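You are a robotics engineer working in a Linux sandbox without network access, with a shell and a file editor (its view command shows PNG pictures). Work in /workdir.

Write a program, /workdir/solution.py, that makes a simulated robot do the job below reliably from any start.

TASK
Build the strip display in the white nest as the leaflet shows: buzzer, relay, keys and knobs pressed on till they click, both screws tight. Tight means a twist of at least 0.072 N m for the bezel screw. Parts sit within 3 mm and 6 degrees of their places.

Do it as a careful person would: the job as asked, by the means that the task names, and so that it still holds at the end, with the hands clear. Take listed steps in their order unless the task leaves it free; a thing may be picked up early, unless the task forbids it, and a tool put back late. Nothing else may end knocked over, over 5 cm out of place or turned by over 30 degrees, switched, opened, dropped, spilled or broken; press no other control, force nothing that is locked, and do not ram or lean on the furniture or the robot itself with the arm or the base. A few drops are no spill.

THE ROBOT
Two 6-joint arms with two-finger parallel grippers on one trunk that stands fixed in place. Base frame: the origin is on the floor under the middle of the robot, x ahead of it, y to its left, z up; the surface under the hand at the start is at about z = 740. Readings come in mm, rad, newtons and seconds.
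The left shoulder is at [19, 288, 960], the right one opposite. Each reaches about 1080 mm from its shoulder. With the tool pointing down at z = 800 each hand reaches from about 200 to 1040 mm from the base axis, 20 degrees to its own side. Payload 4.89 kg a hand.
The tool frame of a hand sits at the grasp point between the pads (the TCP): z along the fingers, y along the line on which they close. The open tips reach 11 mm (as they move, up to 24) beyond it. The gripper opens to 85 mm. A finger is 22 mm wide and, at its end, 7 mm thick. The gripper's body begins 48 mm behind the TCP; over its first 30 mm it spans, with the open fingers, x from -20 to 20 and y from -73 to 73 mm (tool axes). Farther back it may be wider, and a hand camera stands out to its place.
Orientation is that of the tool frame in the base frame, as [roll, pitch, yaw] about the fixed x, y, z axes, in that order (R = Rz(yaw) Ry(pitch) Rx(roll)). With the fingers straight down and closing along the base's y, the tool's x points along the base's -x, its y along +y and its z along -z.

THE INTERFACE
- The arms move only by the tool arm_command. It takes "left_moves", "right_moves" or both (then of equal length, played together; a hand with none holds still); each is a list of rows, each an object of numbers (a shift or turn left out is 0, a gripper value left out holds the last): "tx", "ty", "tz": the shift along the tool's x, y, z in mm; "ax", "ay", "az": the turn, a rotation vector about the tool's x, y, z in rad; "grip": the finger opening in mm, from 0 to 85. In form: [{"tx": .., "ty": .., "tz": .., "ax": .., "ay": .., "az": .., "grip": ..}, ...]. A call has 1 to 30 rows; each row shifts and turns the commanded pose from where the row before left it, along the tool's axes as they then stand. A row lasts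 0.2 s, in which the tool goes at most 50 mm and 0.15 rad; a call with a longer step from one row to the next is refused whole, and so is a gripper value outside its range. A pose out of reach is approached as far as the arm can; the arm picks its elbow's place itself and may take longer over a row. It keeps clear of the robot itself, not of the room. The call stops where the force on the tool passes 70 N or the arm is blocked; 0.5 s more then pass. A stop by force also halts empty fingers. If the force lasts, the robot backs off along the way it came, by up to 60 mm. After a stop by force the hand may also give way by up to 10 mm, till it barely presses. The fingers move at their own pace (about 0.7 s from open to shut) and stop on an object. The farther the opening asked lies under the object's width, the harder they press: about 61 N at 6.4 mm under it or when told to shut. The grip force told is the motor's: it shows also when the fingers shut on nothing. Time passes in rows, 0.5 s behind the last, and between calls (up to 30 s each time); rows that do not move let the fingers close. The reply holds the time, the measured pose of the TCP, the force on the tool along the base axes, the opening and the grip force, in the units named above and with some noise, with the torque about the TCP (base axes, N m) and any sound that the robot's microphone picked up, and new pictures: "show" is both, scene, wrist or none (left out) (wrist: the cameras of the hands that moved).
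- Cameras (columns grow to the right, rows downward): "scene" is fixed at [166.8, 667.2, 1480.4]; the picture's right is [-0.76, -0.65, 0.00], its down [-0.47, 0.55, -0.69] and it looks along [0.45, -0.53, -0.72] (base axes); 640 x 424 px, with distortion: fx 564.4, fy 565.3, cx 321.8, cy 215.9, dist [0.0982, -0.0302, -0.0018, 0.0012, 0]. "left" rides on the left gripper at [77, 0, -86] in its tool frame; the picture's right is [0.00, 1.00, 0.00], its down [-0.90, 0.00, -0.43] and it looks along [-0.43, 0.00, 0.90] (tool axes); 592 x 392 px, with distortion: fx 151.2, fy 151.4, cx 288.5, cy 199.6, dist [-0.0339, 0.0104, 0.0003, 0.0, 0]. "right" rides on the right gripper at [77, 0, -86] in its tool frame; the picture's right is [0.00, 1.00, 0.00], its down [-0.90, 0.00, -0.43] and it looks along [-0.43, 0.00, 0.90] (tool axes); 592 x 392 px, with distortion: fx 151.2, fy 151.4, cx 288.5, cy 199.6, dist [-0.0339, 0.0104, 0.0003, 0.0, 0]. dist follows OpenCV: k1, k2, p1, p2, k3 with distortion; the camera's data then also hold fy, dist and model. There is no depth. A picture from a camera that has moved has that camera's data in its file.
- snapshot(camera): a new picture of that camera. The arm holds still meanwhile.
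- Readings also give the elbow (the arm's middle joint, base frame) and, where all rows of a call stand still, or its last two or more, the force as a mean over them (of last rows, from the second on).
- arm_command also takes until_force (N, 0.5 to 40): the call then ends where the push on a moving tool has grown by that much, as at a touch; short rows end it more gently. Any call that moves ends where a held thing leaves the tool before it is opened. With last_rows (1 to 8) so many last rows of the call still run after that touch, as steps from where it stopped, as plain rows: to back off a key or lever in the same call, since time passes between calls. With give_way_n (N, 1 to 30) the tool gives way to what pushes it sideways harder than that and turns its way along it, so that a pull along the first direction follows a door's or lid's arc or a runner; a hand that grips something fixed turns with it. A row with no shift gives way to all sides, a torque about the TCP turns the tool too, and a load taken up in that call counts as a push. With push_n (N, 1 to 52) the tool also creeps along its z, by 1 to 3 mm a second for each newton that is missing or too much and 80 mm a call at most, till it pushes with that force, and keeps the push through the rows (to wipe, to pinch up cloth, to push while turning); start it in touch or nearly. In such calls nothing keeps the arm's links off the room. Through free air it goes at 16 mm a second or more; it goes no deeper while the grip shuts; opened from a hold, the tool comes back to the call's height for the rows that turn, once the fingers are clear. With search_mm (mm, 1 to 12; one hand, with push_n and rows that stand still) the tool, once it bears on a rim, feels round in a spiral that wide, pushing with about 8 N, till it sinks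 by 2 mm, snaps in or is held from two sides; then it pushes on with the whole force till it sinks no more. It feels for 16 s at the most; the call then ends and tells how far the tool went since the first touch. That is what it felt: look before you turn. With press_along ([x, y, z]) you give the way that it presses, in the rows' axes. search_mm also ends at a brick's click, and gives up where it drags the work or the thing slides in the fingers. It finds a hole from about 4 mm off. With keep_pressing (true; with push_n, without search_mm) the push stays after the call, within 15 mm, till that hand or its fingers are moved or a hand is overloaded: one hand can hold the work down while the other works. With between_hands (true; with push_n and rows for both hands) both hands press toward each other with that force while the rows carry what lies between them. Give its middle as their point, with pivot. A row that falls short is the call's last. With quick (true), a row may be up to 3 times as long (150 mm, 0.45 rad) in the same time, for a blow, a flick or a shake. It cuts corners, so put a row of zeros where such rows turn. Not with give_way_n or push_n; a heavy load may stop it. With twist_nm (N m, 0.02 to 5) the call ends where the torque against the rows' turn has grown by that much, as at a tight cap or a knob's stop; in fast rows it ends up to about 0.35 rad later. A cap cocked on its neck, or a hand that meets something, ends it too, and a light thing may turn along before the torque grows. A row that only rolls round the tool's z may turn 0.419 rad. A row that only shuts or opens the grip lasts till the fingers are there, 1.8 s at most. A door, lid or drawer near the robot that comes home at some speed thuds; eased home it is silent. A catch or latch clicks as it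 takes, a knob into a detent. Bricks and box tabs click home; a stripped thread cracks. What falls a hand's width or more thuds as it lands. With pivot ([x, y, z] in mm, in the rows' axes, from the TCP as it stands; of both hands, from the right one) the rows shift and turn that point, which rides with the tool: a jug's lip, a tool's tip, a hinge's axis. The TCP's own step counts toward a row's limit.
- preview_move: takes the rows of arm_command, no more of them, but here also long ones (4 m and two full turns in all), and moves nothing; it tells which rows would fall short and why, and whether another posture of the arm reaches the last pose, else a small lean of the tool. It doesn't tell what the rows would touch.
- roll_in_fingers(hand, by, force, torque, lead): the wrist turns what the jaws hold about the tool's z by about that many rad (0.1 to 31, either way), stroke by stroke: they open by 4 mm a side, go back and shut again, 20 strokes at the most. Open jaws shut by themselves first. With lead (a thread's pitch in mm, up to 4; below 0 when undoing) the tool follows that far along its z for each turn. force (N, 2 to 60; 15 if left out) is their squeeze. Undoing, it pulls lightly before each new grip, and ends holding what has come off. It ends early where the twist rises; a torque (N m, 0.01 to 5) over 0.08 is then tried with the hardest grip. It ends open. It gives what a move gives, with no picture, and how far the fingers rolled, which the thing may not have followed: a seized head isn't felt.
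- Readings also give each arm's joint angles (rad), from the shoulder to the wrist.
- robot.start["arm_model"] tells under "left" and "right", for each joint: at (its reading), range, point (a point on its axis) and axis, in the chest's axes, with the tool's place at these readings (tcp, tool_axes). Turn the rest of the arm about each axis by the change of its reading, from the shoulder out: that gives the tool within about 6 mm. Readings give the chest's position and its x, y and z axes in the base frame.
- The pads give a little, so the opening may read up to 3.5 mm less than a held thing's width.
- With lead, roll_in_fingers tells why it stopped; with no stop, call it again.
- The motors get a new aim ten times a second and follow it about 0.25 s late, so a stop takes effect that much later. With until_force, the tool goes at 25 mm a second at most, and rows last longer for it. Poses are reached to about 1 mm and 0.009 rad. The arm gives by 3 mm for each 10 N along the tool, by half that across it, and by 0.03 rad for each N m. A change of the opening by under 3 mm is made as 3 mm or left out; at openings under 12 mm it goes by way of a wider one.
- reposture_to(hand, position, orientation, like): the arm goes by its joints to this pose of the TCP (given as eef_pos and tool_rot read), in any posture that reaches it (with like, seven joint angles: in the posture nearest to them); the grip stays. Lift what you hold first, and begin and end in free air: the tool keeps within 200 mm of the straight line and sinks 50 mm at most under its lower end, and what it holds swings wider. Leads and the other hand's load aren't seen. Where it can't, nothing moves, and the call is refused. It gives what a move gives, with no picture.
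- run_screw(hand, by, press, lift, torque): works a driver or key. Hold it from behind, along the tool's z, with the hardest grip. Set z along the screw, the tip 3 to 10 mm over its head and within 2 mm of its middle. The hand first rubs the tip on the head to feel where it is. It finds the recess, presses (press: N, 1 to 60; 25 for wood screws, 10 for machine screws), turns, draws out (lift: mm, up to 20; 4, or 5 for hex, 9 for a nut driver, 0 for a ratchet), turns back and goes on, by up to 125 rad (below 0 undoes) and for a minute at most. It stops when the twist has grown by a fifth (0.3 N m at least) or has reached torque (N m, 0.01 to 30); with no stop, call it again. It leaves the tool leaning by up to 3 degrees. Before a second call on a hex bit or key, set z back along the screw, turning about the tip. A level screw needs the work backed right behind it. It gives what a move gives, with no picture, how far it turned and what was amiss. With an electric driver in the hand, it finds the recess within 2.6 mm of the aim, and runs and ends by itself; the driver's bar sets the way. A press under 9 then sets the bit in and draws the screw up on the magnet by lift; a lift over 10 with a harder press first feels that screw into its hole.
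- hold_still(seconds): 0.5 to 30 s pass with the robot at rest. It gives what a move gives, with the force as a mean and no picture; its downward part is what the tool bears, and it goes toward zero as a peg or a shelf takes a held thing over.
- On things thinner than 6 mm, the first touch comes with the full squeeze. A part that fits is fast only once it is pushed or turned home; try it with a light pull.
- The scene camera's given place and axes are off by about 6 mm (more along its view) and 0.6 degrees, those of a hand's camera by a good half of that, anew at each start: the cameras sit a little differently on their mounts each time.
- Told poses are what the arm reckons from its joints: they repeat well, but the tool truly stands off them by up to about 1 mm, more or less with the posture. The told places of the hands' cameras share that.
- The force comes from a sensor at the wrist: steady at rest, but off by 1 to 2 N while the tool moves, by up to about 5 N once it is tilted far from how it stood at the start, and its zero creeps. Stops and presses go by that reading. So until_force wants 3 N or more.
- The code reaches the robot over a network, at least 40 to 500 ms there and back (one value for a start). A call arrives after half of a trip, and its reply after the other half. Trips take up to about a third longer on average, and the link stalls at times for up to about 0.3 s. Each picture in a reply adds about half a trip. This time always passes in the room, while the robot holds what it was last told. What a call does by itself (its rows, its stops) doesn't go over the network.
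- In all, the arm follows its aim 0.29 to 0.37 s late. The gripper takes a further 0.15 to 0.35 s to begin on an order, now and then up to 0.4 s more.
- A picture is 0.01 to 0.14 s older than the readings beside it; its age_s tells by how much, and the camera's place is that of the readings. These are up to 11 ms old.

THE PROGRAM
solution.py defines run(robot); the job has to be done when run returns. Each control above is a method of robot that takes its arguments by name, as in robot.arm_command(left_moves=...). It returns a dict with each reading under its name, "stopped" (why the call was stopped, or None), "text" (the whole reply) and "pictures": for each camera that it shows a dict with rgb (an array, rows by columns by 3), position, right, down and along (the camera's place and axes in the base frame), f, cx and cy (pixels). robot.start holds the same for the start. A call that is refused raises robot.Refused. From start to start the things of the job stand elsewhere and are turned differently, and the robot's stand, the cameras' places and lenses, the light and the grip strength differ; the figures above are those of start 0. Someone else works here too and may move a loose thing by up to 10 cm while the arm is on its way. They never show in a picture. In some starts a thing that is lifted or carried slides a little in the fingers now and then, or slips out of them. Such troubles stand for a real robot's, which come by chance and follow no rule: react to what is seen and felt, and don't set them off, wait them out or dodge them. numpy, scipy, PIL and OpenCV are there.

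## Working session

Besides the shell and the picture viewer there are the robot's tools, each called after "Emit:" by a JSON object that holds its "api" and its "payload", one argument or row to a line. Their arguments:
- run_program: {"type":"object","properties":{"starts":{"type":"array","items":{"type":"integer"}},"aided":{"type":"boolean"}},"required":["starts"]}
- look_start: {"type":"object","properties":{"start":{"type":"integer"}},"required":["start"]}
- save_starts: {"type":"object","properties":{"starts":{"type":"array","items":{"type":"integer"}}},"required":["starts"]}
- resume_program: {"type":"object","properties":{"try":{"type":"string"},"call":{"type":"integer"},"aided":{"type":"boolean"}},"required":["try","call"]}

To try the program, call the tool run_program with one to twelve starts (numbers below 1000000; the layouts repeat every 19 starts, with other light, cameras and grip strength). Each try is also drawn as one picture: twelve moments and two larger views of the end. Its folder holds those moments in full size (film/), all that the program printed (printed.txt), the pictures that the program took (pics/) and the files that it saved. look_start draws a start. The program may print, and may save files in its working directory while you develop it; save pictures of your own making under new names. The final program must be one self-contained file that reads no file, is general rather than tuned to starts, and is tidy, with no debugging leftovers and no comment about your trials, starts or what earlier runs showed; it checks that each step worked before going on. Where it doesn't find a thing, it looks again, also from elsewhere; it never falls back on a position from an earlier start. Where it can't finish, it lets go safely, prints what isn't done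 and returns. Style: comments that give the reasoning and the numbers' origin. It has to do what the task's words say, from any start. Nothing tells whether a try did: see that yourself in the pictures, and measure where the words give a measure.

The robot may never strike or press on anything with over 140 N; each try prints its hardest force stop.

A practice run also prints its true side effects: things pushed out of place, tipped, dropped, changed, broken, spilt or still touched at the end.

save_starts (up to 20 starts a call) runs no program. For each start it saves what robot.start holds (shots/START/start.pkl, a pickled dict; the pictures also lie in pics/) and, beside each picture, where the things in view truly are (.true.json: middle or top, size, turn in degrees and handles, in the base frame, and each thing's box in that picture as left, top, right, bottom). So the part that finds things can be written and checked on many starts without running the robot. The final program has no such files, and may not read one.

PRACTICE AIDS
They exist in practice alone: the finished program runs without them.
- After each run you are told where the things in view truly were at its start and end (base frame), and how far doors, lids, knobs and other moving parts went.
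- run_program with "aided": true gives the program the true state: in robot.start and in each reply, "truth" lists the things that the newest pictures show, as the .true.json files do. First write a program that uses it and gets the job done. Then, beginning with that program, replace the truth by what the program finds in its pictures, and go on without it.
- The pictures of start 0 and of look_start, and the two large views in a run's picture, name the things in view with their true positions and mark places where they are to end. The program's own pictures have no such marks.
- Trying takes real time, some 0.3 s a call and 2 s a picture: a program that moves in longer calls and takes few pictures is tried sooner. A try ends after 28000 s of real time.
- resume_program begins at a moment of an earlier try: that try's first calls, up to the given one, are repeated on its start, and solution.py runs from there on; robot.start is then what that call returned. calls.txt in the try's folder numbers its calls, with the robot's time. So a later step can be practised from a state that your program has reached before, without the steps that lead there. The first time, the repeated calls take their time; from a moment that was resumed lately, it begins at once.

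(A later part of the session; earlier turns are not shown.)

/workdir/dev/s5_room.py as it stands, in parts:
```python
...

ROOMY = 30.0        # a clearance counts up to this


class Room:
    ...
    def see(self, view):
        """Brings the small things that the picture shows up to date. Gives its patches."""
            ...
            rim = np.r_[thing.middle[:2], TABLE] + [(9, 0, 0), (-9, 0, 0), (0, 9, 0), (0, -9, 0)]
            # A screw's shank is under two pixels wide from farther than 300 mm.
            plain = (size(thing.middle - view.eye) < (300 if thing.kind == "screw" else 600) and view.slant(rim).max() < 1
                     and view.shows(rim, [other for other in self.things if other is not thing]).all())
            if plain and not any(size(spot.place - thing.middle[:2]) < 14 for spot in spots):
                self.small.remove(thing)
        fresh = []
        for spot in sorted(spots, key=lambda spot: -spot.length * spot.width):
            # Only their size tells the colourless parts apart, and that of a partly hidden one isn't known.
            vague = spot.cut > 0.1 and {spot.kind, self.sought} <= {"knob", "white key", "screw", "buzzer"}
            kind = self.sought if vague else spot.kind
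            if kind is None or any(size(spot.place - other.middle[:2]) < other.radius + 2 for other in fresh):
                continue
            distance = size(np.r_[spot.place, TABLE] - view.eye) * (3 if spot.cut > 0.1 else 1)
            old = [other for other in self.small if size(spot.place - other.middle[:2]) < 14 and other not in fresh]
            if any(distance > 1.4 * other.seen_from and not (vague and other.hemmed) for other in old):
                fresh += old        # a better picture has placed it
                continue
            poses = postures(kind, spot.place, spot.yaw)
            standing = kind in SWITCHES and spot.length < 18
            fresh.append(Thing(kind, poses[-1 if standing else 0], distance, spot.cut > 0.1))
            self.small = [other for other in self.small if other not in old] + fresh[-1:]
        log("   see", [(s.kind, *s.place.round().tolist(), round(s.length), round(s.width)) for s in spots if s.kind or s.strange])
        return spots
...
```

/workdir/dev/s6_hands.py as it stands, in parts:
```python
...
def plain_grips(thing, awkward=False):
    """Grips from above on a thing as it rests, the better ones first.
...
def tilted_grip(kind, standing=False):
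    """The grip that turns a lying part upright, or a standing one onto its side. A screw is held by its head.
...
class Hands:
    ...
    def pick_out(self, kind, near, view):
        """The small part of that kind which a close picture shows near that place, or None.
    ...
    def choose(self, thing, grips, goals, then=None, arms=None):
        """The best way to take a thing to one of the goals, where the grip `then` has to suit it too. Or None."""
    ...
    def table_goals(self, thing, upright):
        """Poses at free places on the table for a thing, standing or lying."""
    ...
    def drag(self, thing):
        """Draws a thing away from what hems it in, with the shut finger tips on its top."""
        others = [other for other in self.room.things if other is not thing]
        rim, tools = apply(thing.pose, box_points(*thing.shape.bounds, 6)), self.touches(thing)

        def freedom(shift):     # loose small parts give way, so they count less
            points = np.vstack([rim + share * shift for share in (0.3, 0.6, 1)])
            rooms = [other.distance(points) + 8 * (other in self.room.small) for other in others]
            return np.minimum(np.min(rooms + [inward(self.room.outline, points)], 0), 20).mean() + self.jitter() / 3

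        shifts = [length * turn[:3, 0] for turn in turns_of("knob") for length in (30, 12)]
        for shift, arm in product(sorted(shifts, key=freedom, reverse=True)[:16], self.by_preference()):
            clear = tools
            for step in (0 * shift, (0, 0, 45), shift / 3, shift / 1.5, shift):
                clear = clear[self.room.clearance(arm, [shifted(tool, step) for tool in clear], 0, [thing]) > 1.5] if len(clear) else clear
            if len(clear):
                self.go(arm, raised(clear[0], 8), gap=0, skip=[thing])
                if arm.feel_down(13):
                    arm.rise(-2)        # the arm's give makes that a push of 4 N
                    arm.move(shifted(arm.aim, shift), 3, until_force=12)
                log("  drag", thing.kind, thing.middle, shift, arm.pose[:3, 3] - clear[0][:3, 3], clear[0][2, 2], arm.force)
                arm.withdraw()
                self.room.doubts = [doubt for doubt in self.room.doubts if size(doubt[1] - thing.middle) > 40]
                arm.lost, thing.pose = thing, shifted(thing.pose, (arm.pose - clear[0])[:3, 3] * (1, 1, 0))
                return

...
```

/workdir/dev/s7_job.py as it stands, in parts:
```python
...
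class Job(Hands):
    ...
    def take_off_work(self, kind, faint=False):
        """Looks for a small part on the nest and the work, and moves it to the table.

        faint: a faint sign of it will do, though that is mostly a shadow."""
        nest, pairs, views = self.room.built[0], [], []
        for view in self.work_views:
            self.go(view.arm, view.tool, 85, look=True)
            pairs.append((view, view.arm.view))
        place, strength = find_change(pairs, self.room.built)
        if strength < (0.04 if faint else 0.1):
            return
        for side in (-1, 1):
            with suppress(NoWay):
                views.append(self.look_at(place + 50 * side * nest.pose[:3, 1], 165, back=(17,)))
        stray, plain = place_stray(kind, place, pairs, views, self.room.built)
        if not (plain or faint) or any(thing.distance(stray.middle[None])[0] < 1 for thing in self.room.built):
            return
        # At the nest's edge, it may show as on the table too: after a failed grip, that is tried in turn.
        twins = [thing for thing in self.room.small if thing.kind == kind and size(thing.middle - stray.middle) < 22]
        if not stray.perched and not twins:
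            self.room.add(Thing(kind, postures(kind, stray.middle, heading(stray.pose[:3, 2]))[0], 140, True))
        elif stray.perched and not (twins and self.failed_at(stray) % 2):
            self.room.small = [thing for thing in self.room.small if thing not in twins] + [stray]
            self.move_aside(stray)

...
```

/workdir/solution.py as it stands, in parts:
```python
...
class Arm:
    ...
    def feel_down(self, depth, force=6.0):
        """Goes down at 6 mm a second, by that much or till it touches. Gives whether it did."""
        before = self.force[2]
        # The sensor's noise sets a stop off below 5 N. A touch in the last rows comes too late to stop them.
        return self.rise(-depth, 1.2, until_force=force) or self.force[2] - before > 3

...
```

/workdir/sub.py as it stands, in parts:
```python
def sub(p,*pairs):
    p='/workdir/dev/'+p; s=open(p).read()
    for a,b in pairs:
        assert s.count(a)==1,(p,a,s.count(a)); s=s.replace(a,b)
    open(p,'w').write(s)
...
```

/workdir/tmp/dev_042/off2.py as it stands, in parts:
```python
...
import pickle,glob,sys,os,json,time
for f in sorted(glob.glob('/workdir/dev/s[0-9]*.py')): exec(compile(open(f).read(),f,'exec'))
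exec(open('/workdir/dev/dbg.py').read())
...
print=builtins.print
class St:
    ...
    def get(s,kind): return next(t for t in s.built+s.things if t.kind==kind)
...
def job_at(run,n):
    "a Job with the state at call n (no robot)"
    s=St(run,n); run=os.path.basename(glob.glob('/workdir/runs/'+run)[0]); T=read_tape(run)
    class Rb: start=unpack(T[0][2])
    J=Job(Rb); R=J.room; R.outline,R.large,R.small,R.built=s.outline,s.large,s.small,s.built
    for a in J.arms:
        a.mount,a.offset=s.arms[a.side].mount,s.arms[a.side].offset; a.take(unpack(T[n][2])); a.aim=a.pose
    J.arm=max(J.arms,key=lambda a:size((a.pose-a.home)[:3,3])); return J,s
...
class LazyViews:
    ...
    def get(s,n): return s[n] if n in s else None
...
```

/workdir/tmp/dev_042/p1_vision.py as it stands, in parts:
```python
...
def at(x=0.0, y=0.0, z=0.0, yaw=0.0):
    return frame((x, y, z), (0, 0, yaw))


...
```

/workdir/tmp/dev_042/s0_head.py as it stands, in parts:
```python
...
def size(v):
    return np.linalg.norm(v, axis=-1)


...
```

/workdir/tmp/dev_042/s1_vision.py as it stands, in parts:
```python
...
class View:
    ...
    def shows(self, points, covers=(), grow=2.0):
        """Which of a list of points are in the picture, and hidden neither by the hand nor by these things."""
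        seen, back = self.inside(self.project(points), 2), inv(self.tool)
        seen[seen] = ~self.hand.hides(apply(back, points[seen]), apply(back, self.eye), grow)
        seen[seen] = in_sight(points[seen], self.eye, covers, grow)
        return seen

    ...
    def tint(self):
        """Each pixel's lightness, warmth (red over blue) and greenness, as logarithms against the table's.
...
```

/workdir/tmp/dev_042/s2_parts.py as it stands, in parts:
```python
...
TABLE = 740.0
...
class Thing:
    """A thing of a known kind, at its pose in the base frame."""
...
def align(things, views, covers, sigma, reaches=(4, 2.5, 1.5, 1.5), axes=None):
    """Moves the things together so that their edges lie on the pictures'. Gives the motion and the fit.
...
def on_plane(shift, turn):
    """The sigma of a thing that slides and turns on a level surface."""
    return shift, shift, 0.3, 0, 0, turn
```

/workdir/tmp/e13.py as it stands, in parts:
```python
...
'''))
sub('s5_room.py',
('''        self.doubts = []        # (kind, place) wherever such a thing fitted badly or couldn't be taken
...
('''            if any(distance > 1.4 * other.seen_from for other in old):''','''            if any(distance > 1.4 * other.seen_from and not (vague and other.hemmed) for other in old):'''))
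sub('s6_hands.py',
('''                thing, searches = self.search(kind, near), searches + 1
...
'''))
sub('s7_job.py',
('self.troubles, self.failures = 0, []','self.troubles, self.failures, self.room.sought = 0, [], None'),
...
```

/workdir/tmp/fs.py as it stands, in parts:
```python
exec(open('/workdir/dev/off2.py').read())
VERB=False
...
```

```bash
cd /workdir && PYTHONPATH=. python3 - <<'EOF'
from sub import *
sub('s7_job.py',('(0.04 if faint else 0.1)','(0.04 if faint else 0.2)'))
EOF
cat > tmp/k.py <<'EOF'
import sys; sys.path.insert(0,'/workdir/dev')
exec(open('/workdir/dev/off2.py').read())
VERB=False
for run,kind,P,a,b in (('042_start18','buzzer',(645,35,745),90,142),('042_start16','knob',(757,140,745),426,462)):
    P=np.array(P,float); J,s=job_at(run,a); J.room.sought=kind; o=[]
    for n in range(a,b):
        v=s.views.get(n)
        if v is None or size(v.eye-P)>330 or not v.shows(P[None])[0]: continue
        sp=[x for x in J.room.see(v) if size(x.place-P[:2])<20]
        o.append((n,round(size(v.eye-P)),[(x.kind,round(x.length),round(x.width),round(x.cut,1),x.tint.round(2).tolist()[:2]) for x in sp],[t.kind for t in J.room.small if size(t.middle-P)<20]))
    for l in o[:9]: print(re.sub(r'(\.\d\d)\d+',r'\1',str(l)) if (re:=__import__('re')) else 0)
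    VERB=True; n=141 if kind=='buzzer' else 411
    th=J.pick_out(kind,P,s.views[n]); print(th and th.middle); 
    if th:
        for t in (th,):
            goals=J.table_goals(t,t.upright); then=plain_grips(t)[0] if t.upright else tilted_grip(kind); J.choose(t,plain_grips(t,True),goals,then)
    VERB=False
EOF
python3 tmp/k.py
```

```text
(90, 216, [('buzzer', 16, 10, np.float64(0.3), [-0.91, 0.23])], ['buzzer'])
(91, 209, [('buzzer', 16, 7, np.float64(0.6), [-1.36, 0.18])], ['buzzer'])
(92, 186, [('buzzer', 14, 13, np.float64(0.2), [-1.05, 0.28])], ['buzzer'])
(93, 179, [('buzzer', 15, 13, np.float64(0.3), [-1.19, 0.31])], ['buzzer'])
(94, 162, [(None, 217, 10, np.float64(0.5), [-0.93, 0.27])], [])
(95, 136, [], [])
(96, 241, [('buzzer', 13, 10, np.float64(0.2), [-0.97, 0.21])], ['buzzer'])
(97, 273, [('buzzer', 13, 11, np.float64(0.3), [-1.03, 0.25])], ['buzzer'])
(98, 246, [], [])
   see [('relay', 724.0, 60.0, 17, 16), ('blue key', 517.0, -24.0, 25, 10)]
  find buzzer (array([640.35,  33.71, 747.  ]), array([ 0.96,  0.29, -0.  ])) 0.86
[645.13  35.17 747.  ]
  plan buzzer ('left', 0.7, np.float64(5.5))
(426, 252, [('screw', 19, 7, np.float64(0.2), [0.14, 0.34])], ['white key'])
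(427, 320, [('white key', 23, 11, np.float64(0.5), [-0.03, 0.34])], ['white key'])
(428, 322, [('screw', 19, 7, np.float64(0.3), [0.09, 0.30])], ['white key'])
(429, 289, [('screw', 14, 13, np.float64(0.3), [-0.37, 0.34])], ['white key'])
(434, 266, [('white key', 23, 10, np.float64(0.5), [-0.02, 0.31])], ['white key'])
(445, 197, [('screw', 17, 4, np.float64(0.0), [-0.12, 0.31])], ['white key'])
(449, 206, [('white key', 23, 16, np.float64(0.4), [0.31, 0.28])], ['white key'])
(461, 206, [('screw', 18, 5, np.float64(0.0), [0.28, 0.31])], ['white key'])
   see [('white key', 758.0, 132.0, 24, 13)]
None
```

```bash
cd /workdir && PYTHONPATH=. python3 - <<'EOF'
from sub import *
sub('s5_room.py',
('''            # Only their size tells the colourless parts apart, and that of a partly hidden one isn't known.
            vague = spot.cut > 0.1 and {spot.kind, self.sought} <= {"knob", "white key", "screw", "buzzer"}
''','''            # Only size tells these apart. One that is partly hidden, or is built in by now, may be the one sought.
            vague = {spot.kind, self.sought} <= set(COLOURLESS) and (
                spot.cut > 0.1 or COLOURLESS.index(spot.kind) < COLOURLESS.index(self.sought))
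'''),
('and not (vague and other.hemmed) for','and not (vague and other.kind != kind) for'),
('''ROOMY = 30.0        # a clearance counts up to this
''','''ROOMY = 30.0        # a clearance counts up to this
COLOURLESS = ("buzzer", "white key", "screw", "knob")       # in the leaflet's order
'''))
EOF
python3 tmp/k.py | tail -7
```

```text
(445, 197, [('screw', 17, 4, np.float64(0.0), [-0.12, 0.31])], ['knob'])
(449, 206, [('white key', 23, 16, np.float64(0.4), [0.31, 0.28])], ['knob'])
(461, 206, [('screw', 18, 5, np.float64(0.0), [0.28, 0.31])], ['knob'])
   see [('white key', 758.0, 132.0, 24, 13)]
  find knob (array([760.94, 129.97, 751.3 ]), array([ 0.03,  1.  , -0.  ])) 0.74
[761.18 137.47 751.3 ]
  plan knob None
```

```bash
cd /workdir && cat > tmp/k.py <<'EOF'
import sys; sys.path.insert(0,'/workdir/dev')
exec(open('/workdir/dev/off2.py').read())
J,s=job_at('042_start16',426); v=s.views[411]
for x in (757,761,765,768):
    th=Thing('knob',at(x,135,TABLE)); cov=J.room.large+J.room.built
    m,f=align([th],[v],cov,on_plane(2,0.1)); print(x,(m@th.pose)[:3,3].round(1),round(f.share,2),f.count)
EOF
python3 tmp/k.py; grep -n '"leaflet"\|"knob"' dev/s2_parts.py; sed -n '/^def leaflet_shape/,/^def /p;/^def in_sight/,/^def /p' dev/s2_parts.py dev/s1_vision.py; sed -n '/    def hides/,/^class\|^def /p' dev/s1_vision.py | head -40
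```

```text
757 [758.2 135.3 740.1] 0.54 52
761 [758.3 135.3 740. ] 0.56 52
765 [766.4 135.4 740. ] 0.33 33
768 [766.4 135.4 740. ] 0.33 33
100:    "bezel": bezel_shape(), "block": block_shape(), "driver": driver_shape(), "leaflet": leaflet_shape(),
103:    "relay": Shape(1.0).box(0, 0, 0, 10, 17, 13, "top foot side"), "knob": round_shape(11.3, 15, "").circle(0, 0, 15, 10.5),
113:       for kind in (*SWITCHES, "spacer", "buzzer", "knob", "relay")},
117:BORED = {"buzzer": (4.5, 4.5), "relay": (7, 4.8), "knob": (6, 6), **{key: (3, 3) for key in SWITCHES}}
def leaflet_shape():
    """The leaflet's stand, as steps under the leaning face, padded to 5 mm beyond it. The origin is on its front edge."""
    s = Shape(6.0, padding=13)
    back, top = 265 * math.tan(LEAFLET_LEAN), 265
    s.line((0, -209, 0), (0, 209, 0)).line((0, -209, 0), (back, -209, top)).line((0, 209, 0), (back, 209, top))
    for share in np.arange(1, 25) / 24:
        s.box(back * share + 100, 0, 0, top * share, 200, 402, "")
    return s


def round_shape(radius, height, edges="top foot side"):
def in_sight(points, eye, things, grow=2.0):
    """Which of a list of points none of these things hides from the eye."""
    seen = np.ones(len(points), bool)
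    for thing in things:
        back = inv(thing.pose)
        seen[seen] = ~thing.shape.hides(apply(back, points[seen]), apply(back, eye), grow)
    return seen


def sample(image, uv, smooth=cv2.INTER_LINEAR):
    def hides(self, points, eye, grow=-0.03):
        """Which points (all in the shape's axes) lie behind its solids, these grown by so many mm."""
        d, grow = eye - points, grow + self.padding * (grow >= 0)
        d = np.where(np.abs(d) < 1e-6, 1e-6, d)

        def through(low, high):
            t0, t1 = (low - grow - points) / d, (high + grow - points) / d
            return np.maximum(np.minimum(t0, t1).max(1), 0) < np.minimum(np.maximum(t0, t1).min(1), 1)

        near = through(*self.bounds)
        points, d = points[near], d[near]
        hidden = np.zeros(len(points), bool)
        if not len(points):
            return near
        for box in np.array(self.boxes):
            hidden |= through(box[:3], box[3:])
        flat = (d[:, :2] ** 2).sum(1)
        for x, y, z0, z1, radius in self.cylinders:
            o = points[:, :2] - (x, y)
            mid = -(o * d[:, :2]).sum(1) / flat
            half = np.sqrt(np.maximum(mid ** 2 - ((o ** 2).sum(1) - (radius + grow) ** 2) / flat, 0))
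            t0, t1 = (z0 - grow - points[:, 2]) / d[:, 2], (z1 + grow - points[:, 2]) / d[:, 2]
            hidden |= (np.maximum(np.maximum(mid - half, np.minimum(t0, t1)), 0)
                       < np.minimum(np.minimum(mid + half, np.maximum(t0, t1)), 1))
        near[near] = hidden
        return near

    def distance(self, points):
        """How far each point (in the shape's axes) is from its solids; 0 inside."""
        least = np.full(len(points), np.inf)
        for box in np.array(self.boxes):
            least = np.minimum(least, box_distance(points, box[:3], box[3:]))
        for x, y, z0, z1, radius in self.cylinders:
            out = np.maximum(size(points[:, :2] - (x, y)) - radius, 0)
            least = np.minimum(least, np.hypot(out, points[:, 2] - np.clip(points[:, 2], z0, z1)))
        return np.maximum(least - self.padding, 0)


def box_points(low, high, step):
```

```bash
cd /workdir && PYTHONPATH=. python3 - <<'EOF'
from sub import *
sub('s6_hands.py',('if arm.feel_down(13):','if arm.feel_down(13 if thing.perched else 18):     # it may rest lower than it seemed'))
EOF
cp -r dev tmp/dev_043a; FINAL=1 ./mk2.sh; wc -l solution.py; awk 'length>120{print FILENAME":"FNR": "length}' dev/s[0-9]_*.py | grep -v XXX | wc -l; awk 'length>120 && !/^ *log\(/{print FILENAME":"FNR":"length": "$0}' dev/s[0-9]_*.py | sed 's/dev\///' | cut -c1-190
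```

```text
2368 solution.py
28
s1_vision.py:11:126:         self.centre = np.array([picture["cx"], picture["cy"]]) - 0.5     # told from the picture's corner, not the first pixel
s2_parts.py:85:122:     """The leaflet's stand, as steps under the leaning face, padded to 5 mm beyond it. The origin is on its front edge."""
s2_parts.py:103:124:     "relay": Shape(1.0).box(0, 0, 0, 10, 17, 13, "top foot side"), "knob": round_shape(11.3, 15, "").circle(0, 0, 15, 10.5),
s2_parts.py:134:122:         s.box(0, j * (gap / 2 + 3.5), tip - 38, tip, 21, 7, "").box(0, j * (gap / 2 + 10), tip - 45, tip - 6, 14, 6.6, "")
s2_parts.py:135:126:         s.box(0, j * (gap / 2 + 7), tip - 55, tip - 38, 38, 14, "").box(0, j * (gap / 2 + 20), tip - 62, tip - 41, 27, 20, "")
s3_find.py:33:127:     return np.clip(hue @ wanted / 0.35 - 0.2, 0, 1) * np.clip((unit(hue) @ wanted - 0.85) / 0.1, 0, 1) * (bareness(tint) < 0.3)
s3_find.py:62:122:             score = score * cv2.filter2D(values.astype(np.float32), -1, mask / mask.sum(), borderType=cv2.BORDER_CONSTANT)
s3_find.py:172:124:     """How much a tint has changed, other than to the bare table's. Shadows change the lightness, so the hue counts more."""
s3_find.py:234:121:     poses = [at(yaw=yaw) for yaw in (halves if kind == "relay" else [0])] + [at(yaw=yaw) @ LYING[kind] for yaw in halves]
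s3_find.py:238:124:     poses = [shifted(pose, place + far * sight - Thing(kind, pose).middle) for pose in poses for far in (0, 12)[:2 - steel]]
s3_find.py:353:126:         overhang = ndimage.map_coordinates(beyond, (values[:2, None] - square[0, 0, :2, None]) / 0.5, order=1, mode="nearest")
s3_find.py:359:121:             "initial_simplex": first + np.vstack([np.zeros(3), np.diag([1.5, 1.5, 0.15])]), "xatol": 0.01, "fatol": 0.1})
s5_room.py:33:129:         things = [thing for thing in self.large + [thing for thing in self.small if self.doubt(thing) < 2] if thing.kind == kind]
s5_room.py:34:121:         return min(things, key=lambda thing: (self.doubt(thing), thing.hemmed, size(thing.middle - point)), default=None)
s5_room.py:59:122:             plain = (size(thing.middle - view.eye) < (300 if thing.kind == "screw" else 600) and view.slant(rim).max() < 1
s6_hands.py:180:121:         places = [np.r_[last[:2], TABLE]] + sorted((place for place in places if inward(self.room.outline, place) > -20),
s6_hands.py:439:139:                 clear = clear[self.room.clearance(arm, [shifted(tool, step) for tool in clear], 0, [thing]) > 1.5] if len(clear) else clear
s6_hands.py:466:130:             view = self.look_at(apply(thing.pose, (0, 0, -3)), 72, yaws=[heading(thing.pose[:3, 2])], back=(58,), leans=(-0.5, 0))
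s7_job.py:91:121:                     views.append(self.look_at(apply(nest.pose, (share * along, 0, 14)), height, [arm], yaws, leans=(0,)))
s7_job.py:105:121:         fits = [fit(partial(scene, guess=guess), [4, 4, 4, 0.01, 0.01, 0.01, 10, 10, 0.05], (12, 12, 8, 8, 5, 3, 2, 1.5))
s7_job.py:144:122:             motion, found = align([thing], [arm.view], [], (1.5, 0.5, 2, 0.005, 0.03, 0.02), (3, 2.5, 1.5, 1.5), arm.pose)
s7_job.py:228:121:         ends = sorted((apply(nest.pose, (x, 0, 30)) for x in (-55, 55)), key=lambda end: size(end - self.arm.aim[:3, 3]))
```

```bash
cd /workdir && sed -n 64,110p dev/s0_head.py; sed -n '1,12p' dev/s1_vision.py; sed -n '/^def sample/,/^class Shape/p' dev/s1_vision.py; sed -n '/^def box_points/,$p' dev/s1_vision.py
```

```text
def apply(T, points):
    return np.asarray(points, float) @ T[:3, :3].T + T[:3, 3]


def shifted(T, shift):
    """T moved along the base axes."""
    out = T.copy()
    out[:3, 3] += shift
    return out


def raised(T, height):
    return shifted(T, (0, 0, height))


def rotvec(T):
    return Rotation.from_matrix(T[:3, :3]).as_rotvec()


def heading(v):
    return math.atan2(v[1], v[0])


def wrap(angle, period=2 * PI):
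    return (angle + period / 2) % period - period / 2


def size(v):
    return np.linalg.norm(v, axis=-1)


def unit(v):
    v = np.asarray(v, float)
    return v / np.maximum(size(v), 1e-9)[..., None]


def grid(middle, half, step, z):
    """Points on a level plane: x grows with the row, y with the column."""
    half = np.broadcast_to(half, 2)
    xs, ys = (middle[i] + np.arange(-half[i], half[i] + step / 2, step) for i in (0, 1))
    return np.stack(np.broadcast_arrays(xs[:, None], ys[None], float(z)), -1)


# ----------------------------------------------------------------------------------------------
# Pictures
# ----------------------------------------------------------------------------------------------

class View:
    """A hand camera's picture, with its lens. Its pose (axes: right, down, along) follows the calibration."""

    def __init__(self, picture, arm, told, gap):
        self.rgb = np.ascontiguousarray(picture["rgb"][..., :3]).astype(np.float32)
        self.focal = np.array([picture["f"], picture.get("fy", picture["f"])], float)
        self.centre = np.array([picture["cx"], picture["cy"]]) - 0.5     # told from the picture's corner, not the first pixel
        self.dist = np.array(picture.get("dist", np.zeros(5)), float)
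def sample(image, uv, smooth=cv2.INTER_LINEAR):
    """The image at an array of pixels."""
    flat = np.asarray(uv, np.float32).reshape(-1, 2)
    rows = np.pad(flat, ((0, 256 - len(flat) % 256), (0, 0))).reshape(-1, 256, 2)
    out = cv2.remap(image, rows, None, smooth, borderMode=cv2.BORDER_REPLICATE)
    return out.reshape(-1, 3)[:len(flat)].reshape(uv.shape[:-1] + (3,))


def dimple(view, face, radii):
    """How much darker than all round it a dot near the middle of that face is: over 0.15 where it has a bore."""
    middles = grid((0, 0), 1.5, 0.5, 0).reshape(-1, 1, 3)
    ring = np.array([(math.cos(a), math.sin(a), 0) for a in np.arange(0, 2 * PI, PI / 6)])
    dot, rim = (view.tint_at(apply(face, middles + ring * (*r, 0)))[..., 0] for r in ((0.6, 0.6), radii))
    return (rim.min(1) - dot.mean(1)).max()


def plan_view(views, points, covers=()):
    """The tints at a grid of points, mostly from the camera that stood most nearly above; and which were seen."""
    total, weight = np.zeros(points.shape), np.zeros(points.shape[:-1])
    for view in views:
        slant = view.slant(points)
        seen = slant < 1.5
        # Where a known thing lies anywhere along the line of sight, the pixel tells nothing new.
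        seen[seen] = view.shows(view.on_level(points[seen], TABLE), covers)
        w = np.exp(-6 * slant[seen])
        total[seen] += w[:, None] * view.tint_at(points[seen])
        weight[seen] += w
    return (total / np.maximum(weight, 1e-12)[..., None]).astype(np.float32), weight > 0


# ----------------------------------------------------------------------------------------------
# Shapes, and fitting their edges to pictures
# ----------------------------------------------------------------------------------------------

class Shape:
def box_points(low, high, step):
    """Points all over a box's faces."""
    axes = [np.linspace(a, b, 2 + int((b - a) / step - 0.01)) for a, b in zip(low, high)]
    points = np.stack(np.meshgrid(*axes), -1).reshape(-1, 3)
    return points[((points == low) | (points == high)).any(1)]


def box_distance(points, low, high):
    return size(points - np.clip(points, low, high))


def seen_edges(view, shape, to_camera, covers):
    """The shape's edge points that the picture shows. covers: (shape, its pose in the camera's axes)."""
    eye = inv(to_camera)[:3, 3]
    points, tangents, signs = shape.edges(eye)
    q = apply(to_camera, points)
    uv = view.pixels(q)
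    along = view.pixels(apply(to_camera, points + 0.1 * tangents)) - uv
    keep = (q[:, 2] > 10) & view.inside(uv, 6) & ~shape.hides(points, eye)
    keep &= size(along) > 0.03 * view.focal[0] / np.maximum(q[:, 2], 10)
    for cover, pose in covers:
        back = inv(pose)
        keep &= ~cover.hides(apply(back, q), back[:3, 3], 1.2)
    along = unit(along)
    return np.flatnonzero(keep), points[keep], uv[keep], np.c_[-along[keep, 1], along[keep, 0]], signs[keep]


def find_edges(view, uv, normals, signs, reach):
    """How far along each normal, within reach pixels, the edge lies, and how strong it is."""
    if not len(uv):
        return np.zeros(0), np.zeros(0)
    s = np.arange(-reach - 3, reach + 3.01, 0.25)
    across = uv[:, None] + s[None, :, None] * normals[:, None]
    along = np.c_[normals[:, 1], -normals[:, 0]][:, None]
    profile = sum(sample(view.rgb, across + k * along, cv2.INTER_CUBIC) for k in (-0.8, 0, 0.8)) / 3
    ridge = -32 * ndimage.gaussian_filter1d(profile.mean(2), 3.2, axis=1, order=2)

    def sharpness(levels):
        slope = 4 * ndimage.gaussian_filter1d(levels, 2.0, axis=1, order=1)
        return np.where(signs[:, None] == 1, ridge, np.sqrt((slope ** 2).mean(2)))

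    strength = sharpness(profile)
    peak = np.zeros_like(strength, bool)
    peak[:, 1:-1] = (strength[:, 1:-1] >= strength[:, :-2]) & (strength[:, 1:-1] > strength[:, 2:])
    # Of several edges in reach, a strong and near one is taken.
    score = np.where(peak & (np.abs(s) <= reach), np.sqrt(np.maximum(strength, 0)) * np.exp(-(s / reach) ** 2), 0)
    best, rows = np.clip(score.argmax(1), 4, len(s) - 5), np.arange(len(uv))
    # A lens spreads light, which goes with the square of the grey level. In grey levels, an edge would lie up to
    # half a pixel toward its dark side.
    in_light = sharpness(profile ** 2)
    true = np.where(np.abs(s - s[best, None]) < 0.8, in_light, -np.inf).argmax(1)
    left, top, right = (in_light[rows, true + k] for k in (-1, 0, 1))
    offset = s[true] + np.clip((left - right) / np.minimum(left - 2 * top + right, -1e-6), -1, 1) / 8
    found = score[rows, best] > 0
    return np.where(found, offset, 0), np.where(found, strength[rows, best], 0)


@dataclass
class Fit:
    values: np.ndarray
    spread: np.ndarray      # of each value, from the scatter of the edges
    share: float            # of the edge points in view, those found within a pixel
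    count: int              # edge points in view


def fit(scene, sigma, reaches=(6, 4, 2.5, 1.5, 1.5)):
    """Finds the values (start: zeros, expected size: sigma) that lay the shapes' edges on the pictures'.

    scene(values) lists (view, shape, the shape's pose in the camera's axes, covers)."""
    sigma = np.array(sigma, float)
    x = np.zeros(len(sigma))
    info, share, count = np.diag(sigma ** -2.0), 0.0, 0
    for reach in reaches:
        marks, strengths = [], []
        for view, shape, pose, covers in scene(x):
            _, points, uv, normals, signs = seen_edges(view, shape, pose, covers)
            offset, strength = find_edges(view, uv, normals, signs, reach)
            marks.append((points, normals, uv + offset[:, None] * normals))
            strengths.append(strength)
        strength = np.concatenate(strengths)
        count = len(strength)
        if count < 4:
            return Fit(x, sigma, 0.0, count)

        def misses(values):
            return np.concatenate([((view.pixels(apply(pose, points)) - goal) * normals).sum(1)
                                   for (view, _, pose, _), (points, normals, goal) in zip(scene(values), marks)])

        r = misses(x)
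        J = np.array([(misses(x + 1e-4 * np.eye(len(x))[i]) - r) / 1e-4 for i in range(len(x))]).T
        # The grain makes slopes of about 2 grey levels a pixel; an edge is placed to about 0.4 pixel.
        trust = np.clip((strength - 2) / 6, 0, 1) / 0.4 ** 2
        step = np.zeros(len(x))
        for scale in (reach, reach / 2, reach / 3, reach / 4, reach / 4):
            w = trust / (1 + ((r + J @ step) / scale) ** 2)
            info = J.T @ (J * w[:, None]) + np.diag(sigma ** -2.0)
            step = -np.linalg.solve(info, J.T @ (w * r) + x / sigma ** 2)
        x = x + step
        share = float(np.mean((np.abs(r + J @ step) < 1) & (strength > 3)))
    return Fit(x, np.sqrt(np.diag(np.linalg.inv(info))), share, count)
```

```bash
cd /workdir && ls dev && wc -l dev/s[0-9]_*.py && cat mk2.sh
```

```text
base0.py
dbg.py
geo.py
off.py
off2.py
p0_head.py
p1_vision.py
p2_parts.py
p3_arm.py
s0_head.py
s1_vision.py
s2_parts.py
s3_find.py
s4_arm.py
s5_room.py
s6_hands.py
s7_job.py
x1.py
x2.py
x3.py
x4.py
x5.py
x50.py
x6.py
x7.py
x8.py
x85.py
x9.py
xa.py
xinj.py
xinj2.py
xlib.py
xnw.py
xres.py
   106 dev/s0_head.py
   349 dev/s1_vision.py
   203 dev/s2_parts.py
   387 dev/s3_find.py
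   191 dev/s4_arm.py
   154 dev/s5_room.py
   542 dev/s6_hands.py
   470 dev/s7_job.py
  2402 total
#!/bin/bash
# usage: ./mk2.sh [extra dev files]  -> solution.py with logging and tape;  FINAL=1 ./mk2.sh -> clean file
cd /workdir/dev
if [ -n "$FINAL" ]; then cat s[0-9]_*.py | grep -vE '^\s*log\(' > ../solution.py; exit; fi
cat s[0-9]_*.py > ../solution.py; printf '\n\n' >> ../solution.py; cat dbg.py "$@" >> ../solution.py
if [ -n "$R" ]; then A="'${R%:*}',${R#*:}"; else A="None"; fi
printf '\nlog=say\n_run=run\ndef run(robot): _run(Tape(robot,%s))\n' "$A" >> ../solution.py
```

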